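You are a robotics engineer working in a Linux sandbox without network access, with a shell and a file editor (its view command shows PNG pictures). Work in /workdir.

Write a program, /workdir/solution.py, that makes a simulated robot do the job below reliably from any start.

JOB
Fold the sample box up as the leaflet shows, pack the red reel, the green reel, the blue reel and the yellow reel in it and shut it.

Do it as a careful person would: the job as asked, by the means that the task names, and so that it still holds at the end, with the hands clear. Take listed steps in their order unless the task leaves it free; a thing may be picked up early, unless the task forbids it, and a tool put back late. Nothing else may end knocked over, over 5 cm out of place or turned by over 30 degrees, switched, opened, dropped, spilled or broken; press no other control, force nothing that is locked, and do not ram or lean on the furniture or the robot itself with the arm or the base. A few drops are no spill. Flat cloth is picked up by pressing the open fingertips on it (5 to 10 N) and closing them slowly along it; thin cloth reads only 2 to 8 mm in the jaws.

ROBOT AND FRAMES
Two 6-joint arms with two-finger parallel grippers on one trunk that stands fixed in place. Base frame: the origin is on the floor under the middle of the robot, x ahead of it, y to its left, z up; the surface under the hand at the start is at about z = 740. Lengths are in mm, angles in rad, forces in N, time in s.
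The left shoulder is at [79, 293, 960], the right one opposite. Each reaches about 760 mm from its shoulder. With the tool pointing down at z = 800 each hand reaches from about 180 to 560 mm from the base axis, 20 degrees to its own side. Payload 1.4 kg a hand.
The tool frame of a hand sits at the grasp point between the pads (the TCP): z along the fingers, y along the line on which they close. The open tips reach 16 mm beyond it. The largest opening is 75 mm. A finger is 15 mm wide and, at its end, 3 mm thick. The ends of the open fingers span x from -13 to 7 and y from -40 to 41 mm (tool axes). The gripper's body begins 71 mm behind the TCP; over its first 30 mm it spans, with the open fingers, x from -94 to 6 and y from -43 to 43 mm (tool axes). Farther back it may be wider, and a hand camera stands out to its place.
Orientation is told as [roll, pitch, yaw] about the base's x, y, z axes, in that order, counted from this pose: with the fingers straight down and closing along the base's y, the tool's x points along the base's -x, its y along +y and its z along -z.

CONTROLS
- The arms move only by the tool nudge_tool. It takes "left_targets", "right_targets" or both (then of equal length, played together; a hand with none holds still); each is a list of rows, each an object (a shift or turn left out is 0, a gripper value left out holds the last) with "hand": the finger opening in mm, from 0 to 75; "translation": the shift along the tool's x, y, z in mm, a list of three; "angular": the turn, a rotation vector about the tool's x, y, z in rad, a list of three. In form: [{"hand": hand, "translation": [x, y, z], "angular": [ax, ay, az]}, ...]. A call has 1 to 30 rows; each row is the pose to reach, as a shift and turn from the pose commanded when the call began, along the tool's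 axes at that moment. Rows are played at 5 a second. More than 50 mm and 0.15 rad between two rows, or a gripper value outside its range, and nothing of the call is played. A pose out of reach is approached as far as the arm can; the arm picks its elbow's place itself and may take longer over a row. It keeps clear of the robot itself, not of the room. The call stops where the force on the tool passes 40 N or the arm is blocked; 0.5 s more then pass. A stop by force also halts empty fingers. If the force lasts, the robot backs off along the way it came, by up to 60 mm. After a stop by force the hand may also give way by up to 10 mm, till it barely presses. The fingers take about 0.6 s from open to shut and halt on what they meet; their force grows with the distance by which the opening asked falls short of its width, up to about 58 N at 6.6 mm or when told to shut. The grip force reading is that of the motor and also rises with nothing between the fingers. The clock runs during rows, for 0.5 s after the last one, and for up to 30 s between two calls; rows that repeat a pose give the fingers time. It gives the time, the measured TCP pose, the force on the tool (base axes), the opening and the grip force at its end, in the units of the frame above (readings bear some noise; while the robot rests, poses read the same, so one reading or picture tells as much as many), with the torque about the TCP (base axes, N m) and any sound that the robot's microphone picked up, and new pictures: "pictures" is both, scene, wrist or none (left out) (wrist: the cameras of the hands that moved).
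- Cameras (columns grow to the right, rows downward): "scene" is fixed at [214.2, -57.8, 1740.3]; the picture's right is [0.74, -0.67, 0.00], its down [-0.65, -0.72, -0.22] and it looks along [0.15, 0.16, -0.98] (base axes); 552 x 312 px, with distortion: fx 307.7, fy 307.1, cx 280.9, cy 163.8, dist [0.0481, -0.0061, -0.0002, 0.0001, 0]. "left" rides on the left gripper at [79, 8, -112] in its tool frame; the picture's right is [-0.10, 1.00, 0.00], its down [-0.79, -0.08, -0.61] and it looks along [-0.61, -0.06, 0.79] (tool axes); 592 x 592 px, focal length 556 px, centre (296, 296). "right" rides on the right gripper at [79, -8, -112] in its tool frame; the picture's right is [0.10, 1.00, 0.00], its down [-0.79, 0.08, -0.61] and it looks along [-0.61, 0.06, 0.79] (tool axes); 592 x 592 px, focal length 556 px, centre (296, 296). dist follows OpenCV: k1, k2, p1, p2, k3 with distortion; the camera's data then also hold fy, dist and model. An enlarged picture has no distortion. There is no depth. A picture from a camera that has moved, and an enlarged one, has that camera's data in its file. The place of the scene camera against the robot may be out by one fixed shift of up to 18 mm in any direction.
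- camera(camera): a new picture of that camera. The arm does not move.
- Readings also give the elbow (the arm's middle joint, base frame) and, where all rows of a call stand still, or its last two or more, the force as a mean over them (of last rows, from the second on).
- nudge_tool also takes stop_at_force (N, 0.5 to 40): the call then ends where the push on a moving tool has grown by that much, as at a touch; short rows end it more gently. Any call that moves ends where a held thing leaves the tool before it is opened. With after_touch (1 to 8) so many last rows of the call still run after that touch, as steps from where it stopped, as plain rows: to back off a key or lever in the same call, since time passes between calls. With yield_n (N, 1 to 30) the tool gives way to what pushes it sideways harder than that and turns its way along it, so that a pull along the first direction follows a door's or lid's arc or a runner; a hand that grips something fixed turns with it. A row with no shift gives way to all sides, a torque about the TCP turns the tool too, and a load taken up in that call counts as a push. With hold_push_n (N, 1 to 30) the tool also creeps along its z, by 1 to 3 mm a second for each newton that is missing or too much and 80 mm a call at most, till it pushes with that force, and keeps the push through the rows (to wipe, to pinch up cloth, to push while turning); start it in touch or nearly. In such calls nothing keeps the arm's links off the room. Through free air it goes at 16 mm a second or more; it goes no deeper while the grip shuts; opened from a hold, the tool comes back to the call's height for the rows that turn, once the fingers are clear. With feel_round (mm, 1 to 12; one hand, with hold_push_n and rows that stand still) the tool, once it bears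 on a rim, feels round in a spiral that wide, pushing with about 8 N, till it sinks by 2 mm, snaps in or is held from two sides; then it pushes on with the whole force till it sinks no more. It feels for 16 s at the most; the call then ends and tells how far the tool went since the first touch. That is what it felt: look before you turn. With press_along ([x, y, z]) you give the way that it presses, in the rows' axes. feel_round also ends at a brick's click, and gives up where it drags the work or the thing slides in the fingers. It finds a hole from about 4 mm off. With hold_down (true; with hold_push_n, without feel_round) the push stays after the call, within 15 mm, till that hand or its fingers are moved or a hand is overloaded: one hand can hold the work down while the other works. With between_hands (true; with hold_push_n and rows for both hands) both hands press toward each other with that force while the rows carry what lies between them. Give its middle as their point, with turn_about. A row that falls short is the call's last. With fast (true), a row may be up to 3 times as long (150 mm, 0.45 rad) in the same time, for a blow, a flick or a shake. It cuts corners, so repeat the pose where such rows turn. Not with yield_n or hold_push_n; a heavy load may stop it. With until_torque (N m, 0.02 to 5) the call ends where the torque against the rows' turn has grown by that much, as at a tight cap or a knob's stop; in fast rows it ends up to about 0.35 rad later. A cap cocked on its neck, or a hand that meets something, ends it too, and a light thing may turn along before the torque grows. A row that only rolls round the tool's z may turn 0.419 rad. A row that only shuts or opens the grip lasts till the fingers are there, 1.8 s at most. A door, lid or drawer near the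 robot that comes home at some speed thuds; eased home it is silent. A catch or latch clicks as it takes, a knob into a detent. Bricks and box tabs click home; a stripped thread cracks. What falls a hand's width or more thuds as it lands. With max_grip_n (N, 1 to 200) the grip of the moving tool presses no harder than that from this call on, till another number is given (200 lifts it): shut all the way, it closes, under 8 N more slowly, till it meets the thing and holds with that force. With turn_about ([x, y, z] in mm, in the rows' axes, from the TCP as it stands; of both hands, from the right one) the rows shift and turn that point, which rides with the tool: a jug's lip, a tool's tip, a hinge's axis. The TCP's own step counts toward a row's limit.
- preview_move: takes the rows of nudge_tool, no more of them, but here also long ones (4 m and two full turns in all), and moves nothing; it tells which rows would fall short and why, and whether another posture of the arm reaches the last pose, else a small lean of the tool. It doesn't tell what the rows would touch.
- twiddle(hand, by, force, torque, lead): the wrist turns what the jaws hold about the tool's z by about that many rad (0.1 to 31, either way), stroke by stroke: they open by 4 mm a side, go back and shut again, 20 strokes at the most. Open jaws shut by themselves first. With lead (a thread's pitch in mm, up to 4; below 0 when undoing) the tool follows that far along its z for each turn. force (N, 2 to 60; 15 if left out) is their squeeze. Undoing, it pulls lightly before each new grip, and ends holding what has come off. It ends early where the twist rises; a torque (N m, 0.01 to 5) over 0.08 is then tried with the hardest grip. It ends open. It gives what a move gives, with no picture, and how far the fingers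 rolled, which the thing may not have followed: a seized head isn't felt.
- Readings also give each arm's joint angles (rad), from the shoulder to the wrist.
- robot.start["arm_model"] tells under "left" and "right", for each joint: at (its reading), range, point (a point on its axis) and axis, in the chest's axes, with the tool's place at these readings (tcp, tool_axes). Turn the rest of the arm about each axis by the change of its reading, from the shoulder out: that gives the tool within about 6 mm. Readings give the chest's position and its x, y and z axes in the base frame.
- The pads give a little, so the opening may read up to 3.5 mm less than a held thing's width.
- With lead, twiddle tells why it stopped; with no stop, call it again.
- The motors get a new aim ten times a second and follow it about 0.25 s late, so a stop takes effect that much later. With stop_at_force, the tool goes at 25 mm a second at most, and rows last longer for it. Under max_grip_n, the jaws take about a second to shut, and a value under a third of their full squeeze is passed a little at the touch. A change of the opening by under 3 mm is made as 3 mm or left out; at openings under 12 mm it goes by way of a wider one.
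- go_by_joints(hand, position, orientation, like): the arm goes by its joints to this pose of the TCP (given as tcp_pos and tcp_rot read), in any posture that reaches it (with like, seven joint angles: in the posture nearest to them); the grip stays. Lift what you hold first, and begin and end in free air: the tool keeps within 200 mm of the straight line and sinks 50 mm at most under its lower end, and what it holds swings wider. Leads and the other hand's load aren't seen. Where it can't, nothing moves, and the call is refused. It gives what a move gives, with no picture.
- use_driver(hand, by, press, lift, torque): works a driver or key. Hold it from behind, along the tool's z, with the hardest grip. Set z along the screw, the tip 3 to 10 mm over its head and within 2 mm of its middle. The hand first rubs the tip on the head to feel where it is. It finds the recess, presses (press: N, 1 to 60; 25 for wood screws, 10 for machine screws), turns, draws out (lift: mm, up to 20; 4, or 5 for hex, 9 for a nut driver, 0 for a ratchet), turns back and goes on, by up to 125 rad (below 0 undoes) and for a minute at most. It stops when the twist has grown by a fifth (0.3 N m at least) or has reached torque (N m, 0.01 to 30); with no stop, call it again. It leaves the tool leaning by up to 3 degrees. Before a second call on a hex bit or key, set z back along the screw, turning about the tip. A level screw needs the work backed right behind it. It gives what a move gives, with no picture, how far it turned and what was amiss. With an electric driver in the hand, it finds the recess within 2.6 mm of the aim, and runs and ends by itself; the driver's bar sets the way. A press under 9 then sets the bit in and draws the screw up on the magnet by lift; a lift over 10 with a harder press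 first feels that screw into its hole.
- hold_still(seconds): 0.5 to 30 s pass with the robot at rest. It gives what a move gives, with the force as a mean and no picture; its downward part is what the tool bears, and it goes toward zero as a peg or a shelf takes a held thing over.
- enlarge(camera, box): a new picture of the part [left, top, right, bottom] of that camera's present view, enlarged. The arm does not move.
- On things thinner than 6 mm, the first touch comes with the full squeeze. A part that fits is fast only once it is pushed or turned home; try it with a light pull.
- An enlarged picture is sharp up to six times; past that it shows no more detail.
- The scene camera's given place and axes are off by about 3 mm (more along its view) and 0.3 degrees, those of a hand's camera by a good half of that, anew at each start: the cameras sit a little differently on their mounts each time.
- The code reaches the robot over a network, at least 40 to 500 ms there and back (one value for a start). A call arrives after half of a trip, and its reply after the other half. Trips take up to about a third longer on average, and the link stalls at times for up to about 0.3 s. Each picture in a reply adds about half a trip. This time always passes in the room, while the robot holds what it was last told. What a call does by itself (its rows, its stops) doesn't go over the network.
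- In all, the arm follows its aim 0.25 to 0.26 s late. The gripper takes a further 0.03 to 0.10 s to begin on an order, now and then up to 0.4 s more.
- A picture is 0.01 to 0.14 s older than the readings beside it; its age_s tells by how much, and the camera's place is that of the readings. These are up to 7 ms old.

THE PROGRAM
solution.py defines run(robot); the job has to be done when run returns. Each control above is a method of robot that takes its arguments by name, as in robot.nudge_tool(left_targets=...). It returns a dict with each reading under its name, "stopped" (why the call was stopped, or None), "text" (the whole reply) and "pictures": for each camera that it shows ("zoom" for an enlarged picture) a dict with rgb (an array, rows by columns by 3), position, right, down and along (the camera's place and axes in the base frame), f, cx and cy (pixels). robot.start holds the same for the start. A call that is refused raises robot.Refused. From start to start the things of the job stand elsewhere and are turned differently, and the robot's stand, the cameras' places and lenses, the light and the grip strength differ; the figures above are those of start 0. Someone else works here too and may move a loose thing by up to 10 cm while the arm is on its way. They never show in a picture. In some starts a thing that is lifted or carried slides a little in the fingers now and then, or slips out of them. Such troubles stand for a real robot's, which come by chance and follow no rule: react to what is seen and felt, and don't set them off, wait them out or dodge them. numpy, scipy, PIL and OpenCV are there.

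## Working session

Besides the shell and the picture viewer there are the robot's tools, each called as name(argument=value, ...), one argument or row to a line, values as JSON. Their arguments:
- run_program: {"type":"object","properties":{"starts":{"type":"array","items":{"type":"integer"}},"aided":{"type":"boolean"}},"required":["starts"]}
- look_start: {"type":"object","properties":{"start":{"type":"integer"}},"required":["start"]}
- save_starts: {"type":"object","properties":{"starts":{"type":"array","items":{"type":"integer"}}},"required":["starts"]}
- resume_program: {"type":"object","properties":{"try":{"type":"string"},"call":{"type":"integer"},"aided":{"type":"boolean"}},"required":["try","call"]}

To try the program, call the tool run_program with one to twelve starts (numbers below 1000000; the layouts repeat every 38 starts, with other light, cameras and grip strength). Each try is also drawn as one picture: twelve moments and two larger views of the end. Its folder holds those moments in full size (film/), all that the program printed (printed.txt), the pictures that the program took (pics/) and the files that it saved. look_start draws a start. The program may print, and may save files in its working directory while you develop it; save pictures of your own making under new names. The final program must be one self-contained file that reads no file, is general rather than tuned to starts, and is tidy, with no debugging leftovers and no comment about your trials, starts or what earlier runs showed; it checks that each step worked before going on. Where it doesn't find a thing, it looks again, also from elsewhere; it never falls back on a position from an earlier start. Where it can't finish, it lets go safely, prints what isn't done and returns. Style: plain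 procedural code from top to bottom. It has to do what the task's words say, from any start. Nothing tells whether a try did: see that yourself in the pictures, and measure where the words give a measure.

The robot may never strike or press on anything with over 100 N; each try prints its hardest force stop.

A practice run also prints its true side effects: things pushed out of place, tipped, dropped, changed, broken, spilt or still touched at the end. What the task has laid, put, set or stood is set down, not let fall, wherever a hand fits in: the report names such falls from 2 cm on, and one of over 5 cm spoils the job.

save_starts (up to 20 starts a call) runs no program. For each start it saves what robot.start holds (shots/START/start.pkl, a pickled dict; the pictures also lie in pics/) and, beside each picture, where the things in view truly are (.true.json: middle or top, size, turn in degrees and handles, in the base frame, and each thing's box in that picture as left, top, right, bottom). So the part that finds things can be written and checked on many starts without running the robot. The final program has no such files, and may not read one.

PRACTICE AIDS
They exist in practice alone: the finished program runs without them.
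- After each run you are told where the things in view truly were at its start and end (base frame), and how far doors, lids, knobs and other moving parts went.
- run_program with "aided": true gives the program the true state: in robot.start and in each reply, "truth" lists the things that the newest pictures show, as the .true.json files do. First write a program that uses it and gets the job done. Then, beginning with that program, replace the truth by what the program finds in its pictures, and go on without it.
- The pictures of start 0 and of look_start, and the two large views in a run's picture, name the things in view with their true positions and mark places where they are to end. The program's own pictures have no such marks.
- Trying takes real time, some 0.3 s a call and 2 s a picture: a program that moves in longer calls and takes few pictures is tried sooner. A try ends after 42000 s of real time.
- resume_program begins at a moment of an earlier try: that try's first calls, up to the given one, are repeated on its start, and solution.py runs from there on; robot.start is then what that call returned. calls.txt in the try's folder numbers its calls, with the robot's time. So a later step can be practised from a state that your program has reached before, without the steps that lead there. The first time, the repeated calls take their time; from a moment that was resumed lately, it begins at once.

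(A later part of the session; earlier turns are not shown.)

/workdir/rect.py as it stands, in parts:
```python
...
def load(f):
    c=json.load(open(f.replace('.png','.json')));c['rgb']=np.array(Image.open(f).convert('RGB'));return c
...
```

run_program(
  starts=[18],
  aided=true,
)

```text
start 18: the program ran to its end; ended at 75 s after 38 calls; force stops 0; side effects: none; picture: runs/025_start18/film.png
truly, at the start (base frame, mm): sample box middle [363.0, 3.0, 741.0], turned -93.0 degrees; reel middle [473.0, 238.0, 754.0], turned 73.0 degrees; sample box inside top [364.0, 3.0, 743.0], turned -93.0 degrees; reel middle [388.0, 265.0, 754.0], turned 73.0 degrees; reel middle [500.0, -299.0, 754.0], turned 54.0 degrees; reel middle [426.0, -247.0, 754.0], turned 54.0 degrees; sample box left front ear middle [272.0, 114.0, 741.0], turned to -0.0 degrees (shut 90.0, open 0.0); sample box right side middle [356.0, -103.0, 741.0], turned to -0.0 degrees (shut 90.0, open 0.0); sample box left side middle [369.0, 108.0, 741.0], turned to -0.0 degrees (shut 90.0, open 0.0); sample box right front ear middle [259.0, -97.0, 741.0], turned to -0.0 degrees (shut 90.0, open 0.0); sample box front wall middle [267.0, 8.0, 741.0], turned to -0.0 degrees (shut 90.0, open 0.0); sample box wall top middle [240.0, 10.0, 741.0], turned to -0.0 degrees (shut 90.0, open 0.0); sample box inner wall middle [213.0, 12.0, 741.0], turned to 0.0 degrees (shut 90.0, open 0.0); sample box right back ear middle [451.0, -108.0, 741.0], turned to 0.0 degrees (shut 90.0, open 0.0); sample box left back ear middle [464.0, 102.0, 741.0], turned to 0.0 degrees (shut 90.0, open 0.0); sample box back wall middle [458.0, -3.0, 741.0], turned to -0.0 degrees (shut 90.0, open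 0.0)
truly, at the end (base frame, mm): sample box middle [368.0, 15.0, 742.0], turned -97.0 degrees; reel middle [473.0, 238.0, 754.0], turned 73.0 degrees; sample box inside top [369.0, 15.0, 743.0], turned -97.0 degrees; reel middle [388.0, 265.0, 754.0], turned 73.0 degrees; reel middle [500.0, -299.0, 754.0], turned 54.0 degrees; reel middle [426.0, -247.0, 754.0], turned 54.0 degrees; sample box left front ear middle [283.0, 120.0, 762.0], turned to 0.0 degrees (shut 90.0, open 0.0); first sample tray middle [430.0, 251.0, 746.0], turned 73.0 degrees; sample box left side middle [380.0, 108.0, 762.0], turned to 59.5 degrees (shut 90.0, open 0.0); second sample tray middle [463.0, -273.0, 746.0], turned 54.0 degrees; sample box right front ear middle [258.0, -76.0, 750.0], turned to -0.0 degrees (shut 90.0, open 0.0); sample box right side middle [354.0, -88.0, 750.0], turned to 21.3 degrees (shut 90.0, open 0.0); sample box right back ear middle [449.0, -100.0, 750.0], turned to 0.0 degrees (shut 90.0, open 0.0); sample box wall top middle [246.0, 31.0, 742.0], turned to -0.0 degrees (shut 90.0, open 0.0); sample box inner wall middle [219.0, 34.0, 742.0], turned to -0.0 degrees (shut 90.0, open 0.0); sample box front wall middle [273.0, 27.0, 742.0], turned to 0.1 degrees (shut 90.0, open 0.0)
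truly, parts that move: sample box left front ear turns from 90 (shut) to 0 (open) degrees: -0 at the start, -0 to -0 on the way, 0 at the end; sample box right side turns from 90 (shut) to 0 (open) degrees: -0 at the start, -0 to 44.1 on the way, 21.3 at the end; sample box left side turns from 90 (shut) to 0 (open) degrees: -0 at the start, -0 to 115 on the way, 59.5 at the end; sample box right front ear turns from 90 (shut) to 0 (open) degrees: -0 at the start, -0 to -0 on the way, -0 at the end; sample box front wall turns from 90 (shut) to 0 (open) degrees: -0 at the start, -0 to 0.2 on the way, 0.1 at the end; sample box wall top turns from 90 (shut) to 0 (open) degrees: -0 at the start, -0 to -0 on the way, -0 at the end; sample box inner wall turns from 90 (shut) to 0 (open) degrees: 0 at the start, 0 to 0 on the way, -0 at the end; sample box right back ear turns from 90 (shut) to 0 (open) degrees: 0 at the start, 0 to 0 on the way, 0 at the end
locate right [ 4.5 -2.2 -2. ] [-0.8  0.9  0.7] 177 186
closed 11.3 r err [-8, -7, -6] F [-1, -4, 26] o 66.2 g 9.6   | box=[362.0, 0.0, 741.0],-93.0,t0
rolled 17.4 r err [-5, -10, -7] F [-2, -5, 25] o 44.0 g 10.2   | box=[363.0, 4.0, 741.0],-93.0,t0 rs=44
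off 19.0 r err [1, -6, -1] F [4, 5, -4] o 75.1 g 0.1   | box=[363.0, 6.0, 742.0],-94.0,t0 rs=21
under 23.6 r err [0, 0, 0] F [-1, -2, 2] o 35.9 g 0.1   | box=[363.0, 8.0, 742.0],-94.0,t0 rs=21
pinch 25.9 r err [1, 1, -2] F [0, -1, -3] o 0.0 g 11.6   | box=[368.0, 29.0, 742.0],-95.0,t0 rs=21
upright 29.4 r err [-2, -3, -4] F [-2, -3, 2] o 0.0 g 12.2   | box=[368.0, 29.0, 742.0],-95.0,t0 rs=21
over 31.6 r err [-1, 2, -5] F [-3, -4, 1] o 0.0 g 11.9   | box=[368.0, 29.0, 742.0],-95.0,t0 rs=21
back 34.2 r err [-2, 0, -1] F [3, 4, -1] o 0.0 g 12.1   | box=[368.0, 29.0, 742.0],-95.0,t0 rs=21
free 36.7 r err [0, 0, 0] F [-4, -2, -1] o 30.0 g 0.1   | box=[368.0, 29.0, 742.0],-95.0,t0 rs=21
  | box=[368.0, 29.0, 742.0],-95.0,t0 rs=21
locate left [ 1.  -3.9  0.9] [-1.7 -2.3 -0.8] 205 221
closed 47.2 l err [-6, 2, -3] F [-1, 3, 28] o 71.0 g 12.0   | box=[368.0, 30.0, 741.0],-96.0,t0 rs=21
rolled 52.8 l err [-2, 5, 1] F [-1, 3, 28] o 55.9 g 7.4   | box=[368.0, 29.0, 741.0],-96.0,t0 ls=55 rs=21
off 54.4 l err [-3, 8, 0] F [3, -4, -2] o 75.1 g 0.1   | box=[368.0, 29.0, 742.0],-96.0,t0 ls=25 rs=21
under 58.8 l err [-1, 0, -2] F [1, 1, 1] o 35.9 g 0.1   | box=[368.0, 29.0, 742.0],-96.0,t0 ls=25 rs=21
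pinch 61.8 l err [-1, -6, 7] F [1, 0, 0] o 2.2 g 35.5   | box=[364.0, 17.0, 741.0],-97.0,t0 ls=48 rs=21
upright 65.2 l err [3, -9, 12] F [-5, 3, 10] o 2.2 g 36.1   | box=[368.0, 16.0, 741.0],-98.0,t0 ls=86 rs=21
over 67.3 l err [5, -15, 17] F [-4, 1, 10] o 2.2 g 35.6   | box=[368.0, 16.0, 741.0],-98.0,t0 ls=115 rs=21
back 70.0 l err [4, -9, 13] F [1, -2, 6] o 2.2 g 35.0   | box=[368.0, 17.0, 741.0],-98.0,t0 ls=88 rs=21
free 71.6 l err [1, -4, 3] F [-1, 0, -2] o 30.0 g 0.0   | box=[368.0, 15.0, 742.0],-97.0,t0 ls=60 rs=21
  | box=[368.0, 15.0, 742.0],-97.0,t0 ls=60 rs=21
```

```bash
cd /workdir; ls; ls dev runs; cat go.sh; wc -l dev/*.py
```

```text
dev
go.sh
mk.sh
mont.py
pics
rect.py
runs
shots
solution.py
start0
summ.py
dev:
aid.py
cal0.pkl
e1.py
e10.py
e2.py
e3.py
e4.py
e5.py
e6.py
e7.py
e8.py
e9.py
kin.py
load.py
mot.py
mot2.py
steps.py
t1.py
t10.py
t2.py
t3.py
t4.py
t5.py
t6.py
t7.py
t8.py
t9.py
vis.py

runs:
002_start1
003_start0
004_start0
005_start0
006_start7
007_start7
008_start7
009_start7
010_start7
011_start7
012_start7
013_start7
014_start7
015_start7
016_start7
017_start7
018_start7
019_start7
020_start7
021_start18
022_start18
023_start18
024_start18
025_start18
./mk.sh dev/kin.py dev/mot.py dev/vis.py dev/aid.py dev/mot2.py dev/steps.py "$@"
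   29 dev/aid.py
   20 dev/e1.py
   23 dev/e10.py
   24 dev/e2.py
   21 dev/e3.py
   23 dev/e4.py
   16 dev/e5.py
   33 dev/e6.py
   35 dev/e7.py
    9 dev/e8.py
   22 dev/e9.py
   34 dev/kin.py
    8 dev/load.py
   55 dev/mot.py
   65 dev/mot2.py
   48 dev/steps.py
   15 dev/t1.py
   22 dev/t10.py
   13 dev/t2.py
   11 dev/t3.py
   14 dev/t4.py
   33 dev/t5.py
   12 dev/t6.py
   11 dev/t7.py
   20 dev/t8.py
   14 dev/t9.py
  101 dev/vis.py
  731 total
```

```bash
cd /workdir; cat dev/kin.py dev/mot.py dev/mot2.py dev/aid.py dev/steps.py dev/e8.py
```

```text
import numpy as np
from scipy.spatial.transform import Rotation as Rot
R0=np.diag([-1.,1.,-1.])
JOINTS=[0,1,3,4,5,6]
def rpy(r): return Rot.from_euler('xyz',r).as_matrix()@R0
def to_rpy(R): return Rot.from_matrix(R@R0).as_euler('xyz')
def unit(v): v=np.asarray(v,float); return v/np.linalg.norm(v)
def rot(axis,a):
    x,y,z=axis;K=np.array([[0,-z,y],[z,0,-x],[-y,x,0]])
    return np.eye(3)+np.sin(a)*K+(1-np.cos(a))*K@K
def rotvec(R): return Rot.from_matrix(R).as_rotvec()
def make_model(start,h):
    m=start['arm_model'][h];c=np.array(start['chest position'])
    return dict(at=np.array(m['at'])[JOINTS],lim=np.array(m['range'])[JOINTS],pt=np.array(m['point'])[JOINTS]+c,
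      ax=np.array([unit(m['axis'][j]) for j in JOINTS]),p=np.array(m['tcp'])+c,R=Rot.from_matrix(np.array(m['tool_axes']).T).as_matrix())
def fk(m,q,full=False):
    R=np.eye(3);t=np.zeros(3);P=[];A=[]
    for i in range(6):
        P.append(R@m['pt'][i]+t);A.append(R@m['ax'][i])
        Ri=rot(m['ax'][i],q[i]-m['at'][i]);t=t+R@(m['pt'][i]-Ri@m['pt'][i]);R=R@Ri
    p=R@m['p']+t;Rt=R@m['R']
    if full:return p,Rt,np.array(P),np.array(A)
    return p,Rt
def jac(m,q):
    p,R,P,A=fk(m,q,True)
    return p,R,np.vstack([np.cross(A,p-P).T,A.T])
def ik(m,p,R,q0,it=40):
    q=np.array(q0,float);W=np.array([1,1,1,200,200,200.])
    for _ in range(it):
        pc,Rc,J=jac(m,q);e=np.r_[p-pc,rotvec(R@Rc.T)]*W
        if np.abs(e).max()<.05:break
        J=J*W[:,None];d=np.linalg.solve(J.T@J+25*np.eye(6),J.T@e)
        q=q+d*min(1,.4/np.abs(d).max())
    return q,np.abs(e).max(),np.minimum(q-m['lim'][:,0],m['lim'][:,1]-q)
import pickle,os
HANDS=('left','right')
class S: pass
def init(robot):
    S.robot=robot;s=robot.start;S.r=s
    if 'arm_model' in s: S.m={h:make_model(s,h) for h in HANDS}
    else: S.m={h:make_model(pickle.load(open('/workdir/shots/0/start.pkl','rb')),h) for h in HANDS}
    S.cmd={h:pose(h) for h in HANDS};S.log=[]
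def pose(h): return np.array(S.r[h+'_tcp_pos'],float),rpy(S.r[h+'_tcp_rot'])
def joints(h): return np.array(S.r[h+'_joint angles'])[JOINTS]
def between(a,b,step=40,turn=.12,n=1):
    w=rotvec(a[1].T@b[1]);n=max(n,int(np.ceil(np.linalg.norm(b[0]-a[0])/step)),int(np.ceil(np.linalg.norm(w)/turn)))
    return [(a[0]+(b[0]-a[0])*i/n,a[1]@Rot.from_rotvec(w*i/n).as_matrix()) for i in range(1,n+1)]
def play(paths,grip=None,pic=None,**opt):
    n=max(len(p) for p in paths.values())
    paths={h:list(p)+[p[-1]]*(n-len(p)) for h,p in paths.items()}
    for k in range(0,n,30):
        a=dict(opt)
        for h,path in paths.items():
            p0,Rc=S.cmd[h];rows=[]
            for p,R in path[k:k+30]:
                rows.append({'translation':(Rc.T@(p-p0)).tolist(),'angular':rotvec(Rc.T@R).tolist()})
                if grip and h in grip: rows[-1]['hand']=grip[h]
            a[h+'_targets']=rows;S.cmd[h]=path[k:k+30][-1]
        if pic and k+30>=n:a['pictures']=pic
        S.r=S.robot.nudge_tool(**a)
        S.log.append(({h:S.cmd[h] for h in HANDS},S.r))
        short='out of reach' in S.r['text']
        if S.r['stopped'] or short:
            print('  !!',S.r['stopped'],[l for l in S.r['text'].split('\n') if 'reach' in l])
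            for h in paths:S.cmd[h]=pose(h)
            break
    return S.r
def move(pic=None,grip=None,step=40,hold=0,opt={},**tg):
    tg={h:(np.array(t[0],float),t[1]) for h,t in tg.items()}
    n=max(len(between(S.cmd[h],t,step)) for h,t in tg.items())
    return play({h:between(S.cmd[h],t,step,n=n)+[t]*hold for h,t in tg.items()},grip,pic,**opt)
def show(tag,*hs):
    for h in hs or HANDS:
        p,R=pose(h);c,Rc=S.cmd[h]
        print(f"{tag} t={S.r['t']} {h[0]} p={np.round(p,1)} p-cmd={np.round(p-c,1)} dR={np.round(rotvec(R@Rc.T),3)} F={S.r[h+'_force']} o={S.r[h+'_opening']}")
def angles(r=None):
    r=r or S.r
    out=[]
    for t in r.get('truth',[]):
        if 'now' in t and t['name'].startswith('sample box'): out.append(f"{t['name'][11:]}={t['now']:.0f}")
        if t['name']=='sample box': out.append(f"box={t['centre']},{t['yaw']},tilt{t['tilt']}")
    print('   ',', '.join(out))
def frame(z,x):
    z=unit(z);x=unit(np.asarray(x,float)-z*(z@x));return np.column_stack([x,np.cross(z,x),z])
def heading(yaw,lean,roll=0):
    "fingers lean away (towards heading yaw) from straight down; roll about the fingers"
    return rot([0,0,1],yaw)@rot([0,1,0],-lean)@R0@rot([0,0,1],roll)
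def dump(name='log.pkl'):
    pickle.dump(S.log,open(name,'wb'))
STIFF=np.array([80,80,80,10,10,10.]);BAND=np.array([4,13,11,10,8,8.])/1000
S.q={};S.lag={};S.want={}
def real_pose(h,q):
    p,R=fk(S.m[h],q);d,D=S.fix[h];return p+d,D@R
def solve(h,p,R,q0):
    d,D=S.fix[h];q,e,mg=ik(S.m[h],p-d,D.T@R,q0)
    if e>1 or mg.min()<0:print('  UNREACHABLE',h,p.round(0),e,mg.round(2))
    return q
def anchor(h):
    p,R=pose(h);S.r=S.robot.go_by_joints(hand=h,position=p.tolist(),orientation=to_rpy(R).tolist());S.cmd[h]=(p,R)
def W(p,R,tip=(0,0,0),F=(0,0,0),o=None,n=None):
    return dict(p=np.asarray(p,float),R=R,tip=np.asarray(tip,float),F=np.asarray(F,float),o=o,n=n)
def expand(h,ways,step,turn):
    w0=S.want.get(h) or W(*real_pose(h,joints(h)));out=[]
    for w in ways:
        a=w0['p']+w0['R']@(w['tip']-w0['tip']);o0=w0['o'] if w0['o'] is not None else S.r[h+'_opening']
        if w['o'] is None:w=dict(w,o=w0['o'])
        seg=between((a,w0['R']),(w['p'],w['R']),step,turn,w['n'] or max(1,int(np.linalg.norm(w['F']-w0['F'])/6)))
        for i,(p,R) in enumerate(seg):
            t=(i+1)/len(seg);out.append(W(p,R,w['tip'],w0['F']+(w['F']-w0['F'])*t,None if w['o'] is None else o0+(w['o']-o0)*t))
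        w0=w
    return out
def go(pic=None,step=30,turn=.11,hold=1,opt={},**ways):
    rows={h:expand(h,w if isinstance(w,list) else [w],step,turn) for h,w in ways.items()}
    n=max(map(len,rows.values()))+hold;plan={}
    for h,ws in rows.items():
        ws=ws+[ws[-1]]*(n-len(ws));q=S.q.get(h,joints(h));lag=S.lag.get(h,np.zeros(6));plan[h]=[]
        for w in ws:
            q1=solve(h,w['p']-w['R']@w['tip'],w['R'],q);lag=np.clip(lag+(q1-q)*3,-BAND,BAND);q=q1
            p,R,J=jac(S.m[h],q);tau=J.T@np.r_[w['F'],np.cross(R@w['tip'],w['F'])]/np.array(1000.)
            plan[h].append((*fk(S.m[h],q+lag+tau/STIFF),w['o']))
        S.q[h]=q;S.lag[h]=lag;S.want[h]=ws[-1]
    fine={h:[] for h in plan}
    for i in range(n):
        last={h:fine[h][-1][:2] if i else S.cmd[h] for h in plan}
        k=max(len(between(last[h],plan[h][i][:2],48,.145)) for h in plan)
        for h in plan:fine[h]+=[(p,R,plan[h][i][2]) for p,R in between(last[h],plan[h][i][:2],48,.145,k)]
    plan=fine;n=len(fine[h])
    for k in range(0,n,30):
        a=dict(opt)
        for h,path in plan.items():
            p0,Rc=S.cmd[h];a[h+'_targets']=[]
            for p,R,o in path[k:k+30]:
                a[h+'_targets'].append({'translation':(Rc.T@(p-p0)).tolist(),'angular':rotvec(Rc.T@R).tolist(),**({} if o is None else {'hand':float(o)})})
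            S.cmd[h]=(p,R)
        if pic and k+30>=n:a['pictures']=pic
        S.r=S.robot.nudge_tool(**a);S.log.append((dict(S.cmd),S.r))
        if S.r['stopped'] or 'out of reach' in S.r['text']:
            print('  !!',S.r['stopped'],[l for l in S.r['text'].split('\n') if 'reach' in l]);dump();raise SystemExit
    return S.r
def rep(tag,*hs):
    print(tag,'t',S.r['t'],end=' ')
    for h in hs:
        w=S.want[h];p,R=real_pose(h,joints(h));Rb,tb=box_frame(S.box)
        print(h[0],'tip',(Rb.T@(p+R@w['tip']-[tb[0],tb[1],TABLE])).round(1),'err',(Rb.T@(p+R@w['tip']-w['p'])).round(1),'F',np.round(S.r[h+'_force']).astype(int),'o',S.r[h+'_opening'],end=' ')
    print(*[l for l in S.r['text'].split('\n') if 'sound' in l or 'hear' in l],end='');angles()
def BV(u,v,z): return box_frame(S.box)[0]@np.array([u,v,z],float)
def ang(name): return ([t['now'] for t in S.r['truth'] if t['name']=='sample box '+name] or [np.nan])[0]
def wait(s): S.r=S.robot.hold_still(seconds=s)
def look(*cams):
    for c in cams:r=S.robot.camera(camera=c)
    S.r=dict(S.r,truth=r.get('truth',[]))
def zoom(u=0,v=0,size=200):
    c=S.scene;x,y=project(c,B(u,v,20));k=size*c['f']/(c['position'][2]-760)
    r=S.robot.enlarge(camera='scene',box=[int(x-k*1.3),int(y-k*.75),int(x+k*1.3),int(y+k*.75)]);S.r=dict(S.r,truth=r.get('truth',[]));return r['pictures']['zoom']
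S.fix={h:(np.zeros(3),np.eye(3)) for h in HANDS}
def true_box():
    for t in S.r.get('truth',[]):
        if t['name']=='sample box': S.box=[t['centre'][0],t['centre'][1],np.radians(t['yaw']+90)]
def locate(h,names=PANELS):
    c=S.robot.camera(camera=h)['pictures'][h]
    Rb,tb=box_frame(S.box);P,N=flat_edges(names);P=P@Rb.T+tb;N=N@Rb.T
    p0=cam_pose(c);p2,i=fit_camera(c,P,N,coarse_camera(c,P,N,p0))
    tp=pose(h)[0];D=p2[1]@p0[1].T;S.fix[h]=(p2[0]+D@(tp-p0[0])-tp,D)
    print('locate',h,S.fix[h][0].round(1),np.degrees(rotvec(D)).round(1),i['n'],i['seen'])
def B(u,v,z):
    Rb,tb=box_frame(S.box);return Rb@np.array([u,v,0.])+[tb[0],tb[1],TABLE+z]
def BR(R): return box_frame(S.box)[0]@R
def aim(h,p,R,tip):
    d,D=S.fix[h];return np.asarray(p,float)-R@np.asarray(tip,float)-d,D.T@R
def where(h,tip):
    p,R=pose(h);d,D=S.fix[h];Rb,tb=box_frame(S.box);return Rb.T@(p+d+D@R@np.asarray(tip,float)-[tb[0],tb[1],TABLE])
def rep(tag,h,tip):
    p,R=pose(h);print(tag,h[0],'t',S.r['t'],'tip',where(h,tip).round(1),'p-cmd',(p-S.cmd[h][0]).round(1),'F',S.r[h+'_force'],'o',S.r[h+'_opening'],S.r.get('sound',''),end='');angles()
def Rx(a):return rot([1,0,0],a)
def Ry(a):return rot([0,1,0],a)
def Rz(a):return rot([0,0,1],a)
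ONLY=None
def angles(r=None):
    out=[]
    for t in (r or S.r).get('truth',[]):
        if 'now' in t and t['name'].startswith('sample box') and abs(t['now'])>.6: out.append(''.join(w[0] for w in t['name'].split()[2:])+f"={t['now']:.0f}")
        if t['name']=='sample box': out.append(f"box={t['centre']},{t['yaw']},t{t['tilt']}")
    print('  |',' '.join(out))
UP=np.array([0,0,1.]);SIDE={'left':1,'right':-1}
def state(tag,*hs):
    print(tag,S.r['t'],end=' ')
    for h in hs:
        w=S.want[h];p,R=real_pose(h,joints(h));Rb,tb=box_frame(S.box)
        print(h[0],'err',(Rb.T@(p+R@w['tip']-w['p'])).round(0).astype(int).tolist(),'F',np.round(S.r[h+'_force']).astype(int).tolist(),'o',S.r[h+'_opening'],'g',S.r[h+'_grasp_force'],end=' ')
    print(*[l for l in S.r['text'].split('\n') if 'sound' in l or 'hear' in l],end='');angles()
def park(h):
    w=S.want.get(h) or W(*real_pose(h,joints(h)));p=w['p']-w['R']@w['tip']
    go(**{h:[W([p[0],p[1],max(p[2],850)],w['R']),W([270,SIDE[h]*290,920],heading(-SIDE[h]*.3,0))]})
def grip_limit(h,n):
    w=S.want[h];go(hold=0,opt=dict(max_grip_n=n),**{h:dict(w,n=1)})
class Flap:
    def __init__(s,h,c,n,L,yaw,pitch):
        s.h=h;s.c=np.array([*c,CARD]);s.n=np.array([*n,0.]);s.L=L;s.Rh=heading(yaw,pitch);s.s=np.sign(s.Rh[:,1]@s.n)
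    def R(s,psi):return BR(rot(np.cross(UP,s.n),psi)@s.Rh)
    def at(s,d,z,psi,o,F=0,cmd=None,n=None,side=1):
        return W(B(*(s.c+s.n*d+UP*z)),s.R(psi),(4,side*s.s*(o/2+1.5),16),(0,0,-F),o if cmd is None else cmd,n)
    def go(s,ways,**k):return go(**{s.h:ways},**k)
    def o(s):return S.r[s.h+'_opening']
def start_flap(f,upto,G=12,F=28,names=PANELS):
    h=f.h;out=-f.L-5
    f.go(f.at(out+38,75,-.05,74,side=0));locate(h,names)
    f.go(f.at(out,10,-.05,74,side=-1),opt=dict(max_grip_n=G))
    f.go([f.at(out,-CARD-.5,-.05,74,side=-1),f.at(out,-CARD,-.05,74,3,side=-1),f.at(out+38.5,-1.4,-.026,74,14,side=0)],step=6)
    S.want[h]['o']=0
    f.go(f.at(out+40.5,-1.4,-.026,74,F,0,4,side=0));state('closed',h)
    d=f.o()+1.5-f.L
    def at(a):
        a=np.radians(a);y=d+f.L*np.cos(a);z=f.L*np.sin(a)-1.4
        return f.at(d,0,np.arctan2(z,y)+.01,np.hypot(y,z)-1.5,F,0,1)
    f.go([at(a) for a in np.arange(upto%2.5,upto+1,2.5)]);state('rolled',h)
    w=S.want[h];w['o']=f.o();psi=np.arctan2(f.L*np.sin(np.radians(upto))-1.4,d+f.L*np.cos(np.radians(upto)))
    f.go([f.at(d,0,psi,f.o(),n=3),f.at(d,8,psi,75)]);state('off',h)
def finish_flap(f,a0,over,lam=.68):
    h=f.h;true_box();e=f.L*np.cos(np.radians(a0));z=f.L*np.sin(np.radians(a0))
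    d=-e+(z-2)*np.tan(lam)-2;o=36
    f.go([f.at(-e-14,z+25,0,75,side=-1),f.at(-e-14,z+10,-lam,o,side=-1),f.at(-e-10,1,-lam,o,side=-1),f.at(d,0,-lam,o,side=-1,n=3)],opt=dict(max_grip_n=40));state('under',h)
    r=f.L-(z-2)/np.cos(lam)
    def held(psi,o=3,cmd=0,F=2):return f.at(r*np.sin(psi),r*np.cos(psi)-1.4,psi,o,F,cmd,side=0)
    f.go(dict(held(-lam,F=0),n=6),hold=3);state('pinch',h)
    f.go([held(p) for p in np.linspace(-lam,0,7)]);state('upright',h)
    f.go([held(p) for p in np.linspace(0,over,6)],hold=2);state('over',h)
    f.go([held(p,F=0) for p in np.linspace(over,0,5)]);state('back',h)
    f.go([held(0,cmd=30,F=0),f.at(0,70,0,30,side=0)]);state('free',h)
def begin(robot):
    init(robot);S.scene=robot.camera(camera='scene')['pictures']['scene'];look('scene');true_box()
    for h in HANDS:anchor(h)
def run(robot):
    begin(robot)
    for h,pitch in(('right',.25),('left',.25)):
        park('left' if h=='right' else 'right');true_box()
        s=SIDE[h];f=Flap(h,(0,s*81.5),(0,-s),46.6,0,pitch)
        start_flap(f,58,names=[n for n in PANELS if h=='right' or n not in('side-','fear-','bear-')]);look('scene')
        finish_flap(f,ang(h+' side'),.5);look('scene');angles()
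    park('left');zoom()
    dump()
```

```bash
cd /workdir; cat dev/vis.py; cat dev/load.py mont.py
```

```text
import cv2
from scipy.optimize import least_squares
from scipy.ndimage import map_coordinates
TABLE=740.;CARD=2.8
# name: parent, a point of the hinge, its axis, cut edges (card on the left hand when walked along)
def mirrored(panel,name_of):
    parent,at,axis,cuts=panel
    return name_of(parent),(at[0],-at[1]),(-axis[0],axis[1]),[[(u,-v) for u,v in reversed(c)] for c in cuts]
def both(cuts): return cuts+[[(u,-v) for u,v in reversed(c)] for c in cuts]
PANELS={
 'base':(None,(0,0),(1,0),both([[(-67,26.3),(-67,62.7),(-62.1,62.7),(-62.1,26.3),(-67,26.3)]])),
 'front':('base',(-71.6,0),(0,1),both([[(-76,81.8),(-119,81.8)]])),
 'top':('front',(-119.7,0),(0,1),both([[(-120,78.2),(-126,78.2)]])),
 'inner':('top',(-126.4,0),(0,1),both([[(-127,78.2),(-170.7,75.3),(-170.7,61),(-173.9,59.5),(-173.9,28.5),(-170.7,27),(-170.7,0)]])),
 'back':('base',(71.5,0),(0,-1),both([[(119,80.8),(72,80.8)]])),
 'lid':('back',(119.6,0),(0,-1),both([[(250.7,76.8),(244,76.8)]])),
 'tuck':('lid',(250.7,0),(0,-1),both([[(290.2,0),(290.2,60.3),(251,71.5)]])),
 'side+':('base',(0,81.5),(1,0),[[(67.7,128.1),(-67.7,128.1)]]),
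 'fear+':('side+',(-68.2,0),(0,1),[[(-68.5,126.4),(-107,126.4),(-127,116.2),(-127,83.9),(-68.5,83.9)]]),
 'bear+':('side+',(68.2,0),(0,-1),[[(68.5,84.1),(122.6,84.1),(122.6,117),(103.5,126.4),(68.5,126.4)]]),
 'wing+':('lid',(0,76.9),(1,0),[[(243.5,77.5),(229,115.8),(168.5,115.8),(155,108.5),(139.5,98),(131,90),(126.5,83),(125,77.5)]]),
}
for _n in [n for n in PANELS if n.endswith('+')]:
    PANELS[_n[:-1]+'-']=mirrored(PANELS[_n],lambda n:n.replace('+','-'))
def panel_frame(name,ang):
    parent,at,axis,_=PANELS[name]
    if parent is None:return np.eye(3),np.zeros(3)
    R,t=panel_frame(parent,ang);a=np.array([*at,0.]);Ri=rot([*axis,0.],np.radians(ang.get(name,0.)))
    return R@Ri,t+R@(a-Ri@a)
def cut_points(name,step=3.):
    P=[];T=[]
    for c in PANELS[name][3]:
        for a,b in zip(c,c[1:]):
            a=np.array([*a,0.]);b=np.array([*b,0.]);L=np.linalg.norm(b-a);n=max(1,int(L/step))
            P+=[a+(b-a)*(i+.5)/n for i in range(n)];T+=[(b-a)/L]*n
    T=np.array(T);return np.array(P),np.cross(T,[0,0,1.])
def flat_edges(names=PANELS):
    e=[cut_points(n) for n in names]
    return np.vstack([p for p,_ in e])+[0,0,CARD/2],np.vstack([n for _,n in e])
def box_frame(b): return rot([0,0,1],b[2]),np.array([b[0],b[1],TABLE+CARD/2])
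def cam_pose(c): return np.array(c['position'],float),Rot.from_matrix(np.column_stack([c['right'],c['down'],c['along']])).as_matrix()
def project(c,P,pose=None):
    p,R=pose or cam_pose(c);d=(P-p)@R;z=np.maximum(d[...,2],1.);x=d[...,0]/z;y=d[...,1]/z
    if c.get('dist') is not None:
        k1,k2,p1,p2,k3=c['dist'];r2=x*x+y*y;g=1+k1*r2+k2*r2*r2+k3*r2**3
        x,y=x*g+2*p1*x*y+p2*(r2+2*x*x),y*g+p1*(r2+2*y*y)+2*p2*x*y
    return np.stack([c['f']*x+c['cx']-.5,c.get('fy',c['f'])*y+c['cy']-.5],-1)
def edge_maps(c,blur):
    rgb=np.asarray(c['rgb']).astype(np.float32)
    l=np.log(cv2.GaussianBlur(rgb,(0,0),blur)+8);L=l[...,1]
    l=np.log(cv2.GaussianBlur(rgb,(0,0),max(blur,1.5))+8);C=l[...,0]-1.45*l[...,1]+.45*l[...,2]
    g=cv2.GaussianBlur(rgb,(0,0),1.);warm=((g[...,0]>1.15*g[...,2])&(g[...,1]>55)&(g[...,0]>.98*g[...,1])).astype(np.uint8)
    ok=cv2.morphologyEx(warm,cv2.MORPH_CLOSE,cv2.getStructuringElement(cv2.MORPH_ELLIPSE,(19,19)))
    ok=cv2.erode(ok,np.ones((7,7)),borderValue=0).astype(np.float32)
    out=[]
    for X,k in((L,blur/.03),(C,max(blur,1.5)/.012)):
        out+=[cv2.Sobel(X,cv2.CV_32F,1,0)*k/8*ok,cv2.Sobel(X,cv2.CV_32F,0,1)*k/8*ok]
    return np.stack(out+[ok],-1)
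def pixel_normals(c,P,N,pose=None):
    q=project(c,P,pose);T=np.cross([0,0,1.],N)
    t=project(c,P+T,pose)-q;n=np.stack([t[:,1],-t[:,0]],-1);n/=np.linalg.norm(n,axis=1,keepdims=True)+1e-9
    return q,n*np.sign(((project(c,P+N,pose)-q)*n).sum(1))[:,None]
def response(g,n):
    a=-(g[...,0]*n[...,0]+g[...,1]*n[...,1]);b=-(g[...,2]*n[...,0]+g[...,3]*n[...,1])
    return a/(1+np.abs(a)*.5)+.6*b/(1+np.abs(b))
def sample(M,q):
    return np.concatenate([cv2.remap(np.ascontiguousarray(M[...,k:k+4]),q[...,0].astype(np.float32),q[...,1].astype(np.float32),cv2.INTER_LINEAR).reshape(*q.shape[:2],-1) for k in(0,4)],-1)
def snap(M,q,n,reach):
    s=np.arange(-reach,reach+.01,.5);g=sample(M,q[:,None]+s[None,:,None]*n[:,None])
    r=response(g,n[:,None]);k=np.argmax(r*(1-.3*(s/reach)**2),1);i=np.arange(len(q))
    good=(r[i,k]>.35)&(k>0)&(k<len(s)-1)&(g[:,len(s)//2,4]>.9);k=np.clip(k,1,len(s)-2)
    a,b,c=r[i,k-1],r[i,k],r[i,k+1];d=np.clip(.25*(a-c)/np.minimum(a-2*b+c,-1e-6),-.5,.5)
    return q+(s[k]+d)[:,None]*n,good*np.minimum(b,1.),g[:,len(s)//2,4]>.9
def turned(pose,x):
    return pose[0]+x[:3],pose[1]@Rot.from_rotvec(x[3:6]).as_matrix()
def coarse_camera(c,P,N,pose,span=70,rolls=np.radians(np.arange(-6,6.1,1.5))):
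    M=edge_maps(c,2.5);H,W=M.shape[:2];best=(-1e9,)
    d=np.arange(-span,span+1,3);DX,DY=[a.ravel() for a in np.meshgrid(d,d)]
    for roll in rolls:
        ps=turned(pose,np.array([0,0,0,0,0,roll]));q,n=pixel_normals(c,P[::2],N[::2],ps)
        k=(q[:,0]>-span)&(q[:,0]<W+span)&(q[:,1]>-span)&(q[:,1]<H+span);q=q[k];n=n[k]
        x=(q[:,0]-c['cx'])/c['f'];y=(q[:,1]-c['cy'])/c['f']
        X=q[:,0]+DX[:,None]*(1+x*x)+DY[:,None]*x*y;Y=q[:,1]+DY[:,None]*(1+y*y)+DX[:,None]*x*y
        sc=response(M[np.clip(Y+.5,0,H-1).astype(int),np.clip(X+.5,0,W-1).astype(int)],n).sum(1);j=np.argmax(sc)
        if sc[j]>best[0]:best=(sc[j],turned(ps,np.array([0,0,0,DY[j]/c['f'],-DX[j]/c['f'],0])))
    return best[1]
def fit_camera(c,P,N,pose,sig=(10,.05),reaches=(14,10,7,5,3,2.5)):
    x=np.zeros(6);prior=np.array([sig[0]]*3+[sig[1]]*3);maps={}
    for reach in reaches:
        b=2. if reach>6 else 1.
        if b not in maps:maps[b]=edge_maps(c,b)
        q,n=pixel_normals(c,P,N,turned(pose,x));t,w,seen=snap(maps[b],q,n,reach);k=w>0
        f=lambda x:np.r_[((project(c,P[k],turned(pose,x))-t[k])*n[k]).sum(1)*w[k],x/prior]
        s=least_squares(f,x,loss='soft_l1' if reach>6 else 'cauchy',f_scale=reach/4,x_scale=prior);x=s.x
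    e=f(x)[:-6]/w[k]
    return turned(pose,x),dict(n=int((np.abs(e)<1.5).sum()),seen=int(seen.sum()),rms=float(np.sqrt(np.mean(np.minimum(e*e,4)))),info=s.jac.T@s.jac,k=k,t=t,nn=n,w=w)
def draw(c,P,pose=None,col=(255,0,0),im=None):
    im=np.array(c['rgb']).copy() if im is None else im
    for x,y in project(c,P,pose):
        if abs(x)<5000 and abs(y)<5000:cv2.circle(im,(int(x*16+.5),int(y*16+.5)),14,col,-1,cv2.LINE_AA,4)
    return im
import os
for _f in ('kin','mot','vis'): exec(open(f'/workdir/dev/{_f}.py').read())
from PIL import Image
np.set_printoptions(precision=2,suppress=True,linewidth=170)
def tile(ims,cols,sc,out='pics/a.png'):
    h=max(i.shape[0] for i in ims);w=max(i.shape[1] for i in ims);W=Image.new('RGB',(w*cols,h*((len(ims)+cols-1)//cols)))
    for k,i in enumerate(ims):W.paste(Image.fromarray(i),((k%cols)*w,(k//cols)*h))
    W.resize((int(W.size[0]*sc),int(W.size[1]*sc)),Image.LANCZOS).save(out)
import sys
from PIL import Image, ImageDraw
# usage: mont.py out cols scale files...
out=sys.argv[1];cols=int(sys.argv[2]);sc=float(sys.argv[3]);fs=sys.argv[4:]
ims=[Image.open(f).convert('RGB') for f in fs]
w=max(i.size[0] for i in ims);h=max(i.size[1] for i in ims)
rows=(len(ims)+cols-1)//cols
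W=Image.new('RGB',(w*cols,h*rows))
for k,(i,f) in enumerate(zip(ims,fs)):
    d=ImageDraw.Draw(i);d.rectangle([0,0,110,12],fill=(0,0,0));d.text((2,0),f.split('/')[-1],fill=(255,255,0))
    W.paste(i,((k%cols)*w,(k//cols)*h))
W=W.resize((int(W.size[0]*sc),int(W.size[1]*sc)),Image.LANCZOS);W.save(out)
```

```bash
cd /workdir; ls runs/025_start18 runs/025_start18/pics start0/pics; cat runs/025_start18/printed.txt; python3 -c "
import json
d=json.load(open('shots/18/pics/'+[f for f in __import__('os').listdir('shots/18/pics') if 'scene.true' in f][0])) if False else None
"; ls shots/18 shots/18/pics
```

```text
runs/025_start18:
calls.txt
film
film.png
log.pkl
pics
printed.txt
solution.py

runs/025_start18/pics:
000_left.json
000_left.png
000_right.json
000_right.png
000_scene.json
000_scene.png
001_scene.json
001_scene.png
002_scene.json
002_scene.png
008_right.json
008_right.png
016_scene.json
016_scene.png
026_scene.json
026_scene.png
030_left.json
030_left.png
038_scene.json
038_scene.png
047_scene.json
047_scene.png
049_zoom.json
049_zoom.png

start0/pics:
000_left.json
000_left.png
000_right.json
000_right.png
000_scene.json
000_scene.png
locate right [ 4.5 -2.2 -2. ] [-0.8  0.9  0.7] 177 186
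closed 11.3 r err [-8, -7, -6] F [-1, -4, 26] o 66.2 g 9.6   | box=[362.0, 0.0, 741.0],-93.0,t0
rolled 17.4 r err [-5, -10, -7] F [-2, -5, 25] o 44.0 g 10.2   | box=[363.0, 4.0, 741.0],-93.0,t0 rs=44
off 19.0 r err [1, -6, -1] F [4, 5, -4] o 75.1 g 0.1   | box=[363.0, 6.0, 742.0],-94.0,t0 rs=21
under 23.6 r err [0, 0, 0] F [-1, -2, 2] o 35.9 g 0.1   | box=[363.0, 8.0, 742.0],-94.0,t0 rs=21
pinch 25.9 r err [1, 1, -2] F [0, -1, -3] o 0.0 g 11.6   | box=[368.0, 29.0, 742.0],-95.0,t0 rs=21
upright 29.4 r err [-2, -3, -4] F [-2, -3, 2] o 0.0 g 12.2   | box=[368.0, 29.0, 742.0],-95.0,t0 rs=21
over 31.6 r err [-1, 2, -5] F [-3, -4, 1] o 0.0 g 11.9   | box=[368.0, 29.0, 742.0],-95.0,t0 rs=21
back 34.2 r err [-2, 0, -1] F [3, 4, -1] o 0.0 g 12.1   | box=[368.0, 29.0, 742.0],-95.0,t0 rs=21
free 36.7 r err [0, 0, 0] F [-4, -2, -1] o 30.0 g 0.1   | box=[368.0, 29.0, 742.0],-95.0,t0 rs=21
  | box=[368.0, 29.0, 742.0],-95.0,t0 rs=21
locate left [ 1.  -3.9  0.9] [-1.7 -2.3 -0.8] 205 221
closed 47.2 l err [-6, 2, -3] F [-1, 3, 28] o 71.0 g 12.0   | box=[368.0, 30.0, 741.0],-96.0,t0 rs=21
rolled 52.8 l err [-2, 5, 1] F [-1, 3, 28] o 55.9 g 7.4   | box=[368.0, 29.0, 741.0],-96.0,t0 ls=55 rs=21
off 54.4 l err [-3, 8, 0] F [3, -4, -2] o 75.1 g 0.1   | box=[368.0, 29.0, 742.0],-96.0,t0 ls=25 rs=21
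under 58.8 l err [-1, 0, -2] F [1, 1, 1] o 35.9 g 0.1   | box=[368.0, 29.0, 742.0],-96.0,t0 ls=25 rs=21
pinch 61.8 l err [-1, -6, 7] F [1, 0, 0] o 2.2 g 35.5   | box=[364.0, 17.0, 741.0],-97.0,t0 ls=48 rs=21
upright 65.2 l err [3, -9, 12] F [-5, 3, 10] o 2.2 g 36.1   | box=[368.0, 16.0, 741.0],-98.0,t0 ls=86 rs=21
over 67.3 l err [5, -15, 17] F [-4, 1, 10] o 2.2 g 35.6   | box=[368.0, 16.0, 741.0],-98.0,t0 ls=115 rs=21
back 70.0 l err [4, -9, 13] F [1, -2, 6] o 2.2 g 35.0   | box=[368.0, 17.0, 741.0],-98.0,t0 ls=88 rs=21
free 71.6 l err [1, -4, 3] F [-1, 0, -2] o 30.0 g 0.0   | box=[368.0, 15.0, 742.0],-97.0,t0 ls=60 rs=21
  | box=[368.0, 15.0, 742.0],-97.0,t0 ls=60 rs=21
shots/18:
pics
start.pkl

shots/18/pics:
000_left.json
000_left.png
000_left.true.json
000_right.json
000_right.png
000_right.true.json
000_scene.json
000_scene.png
000_scene.true.json
```

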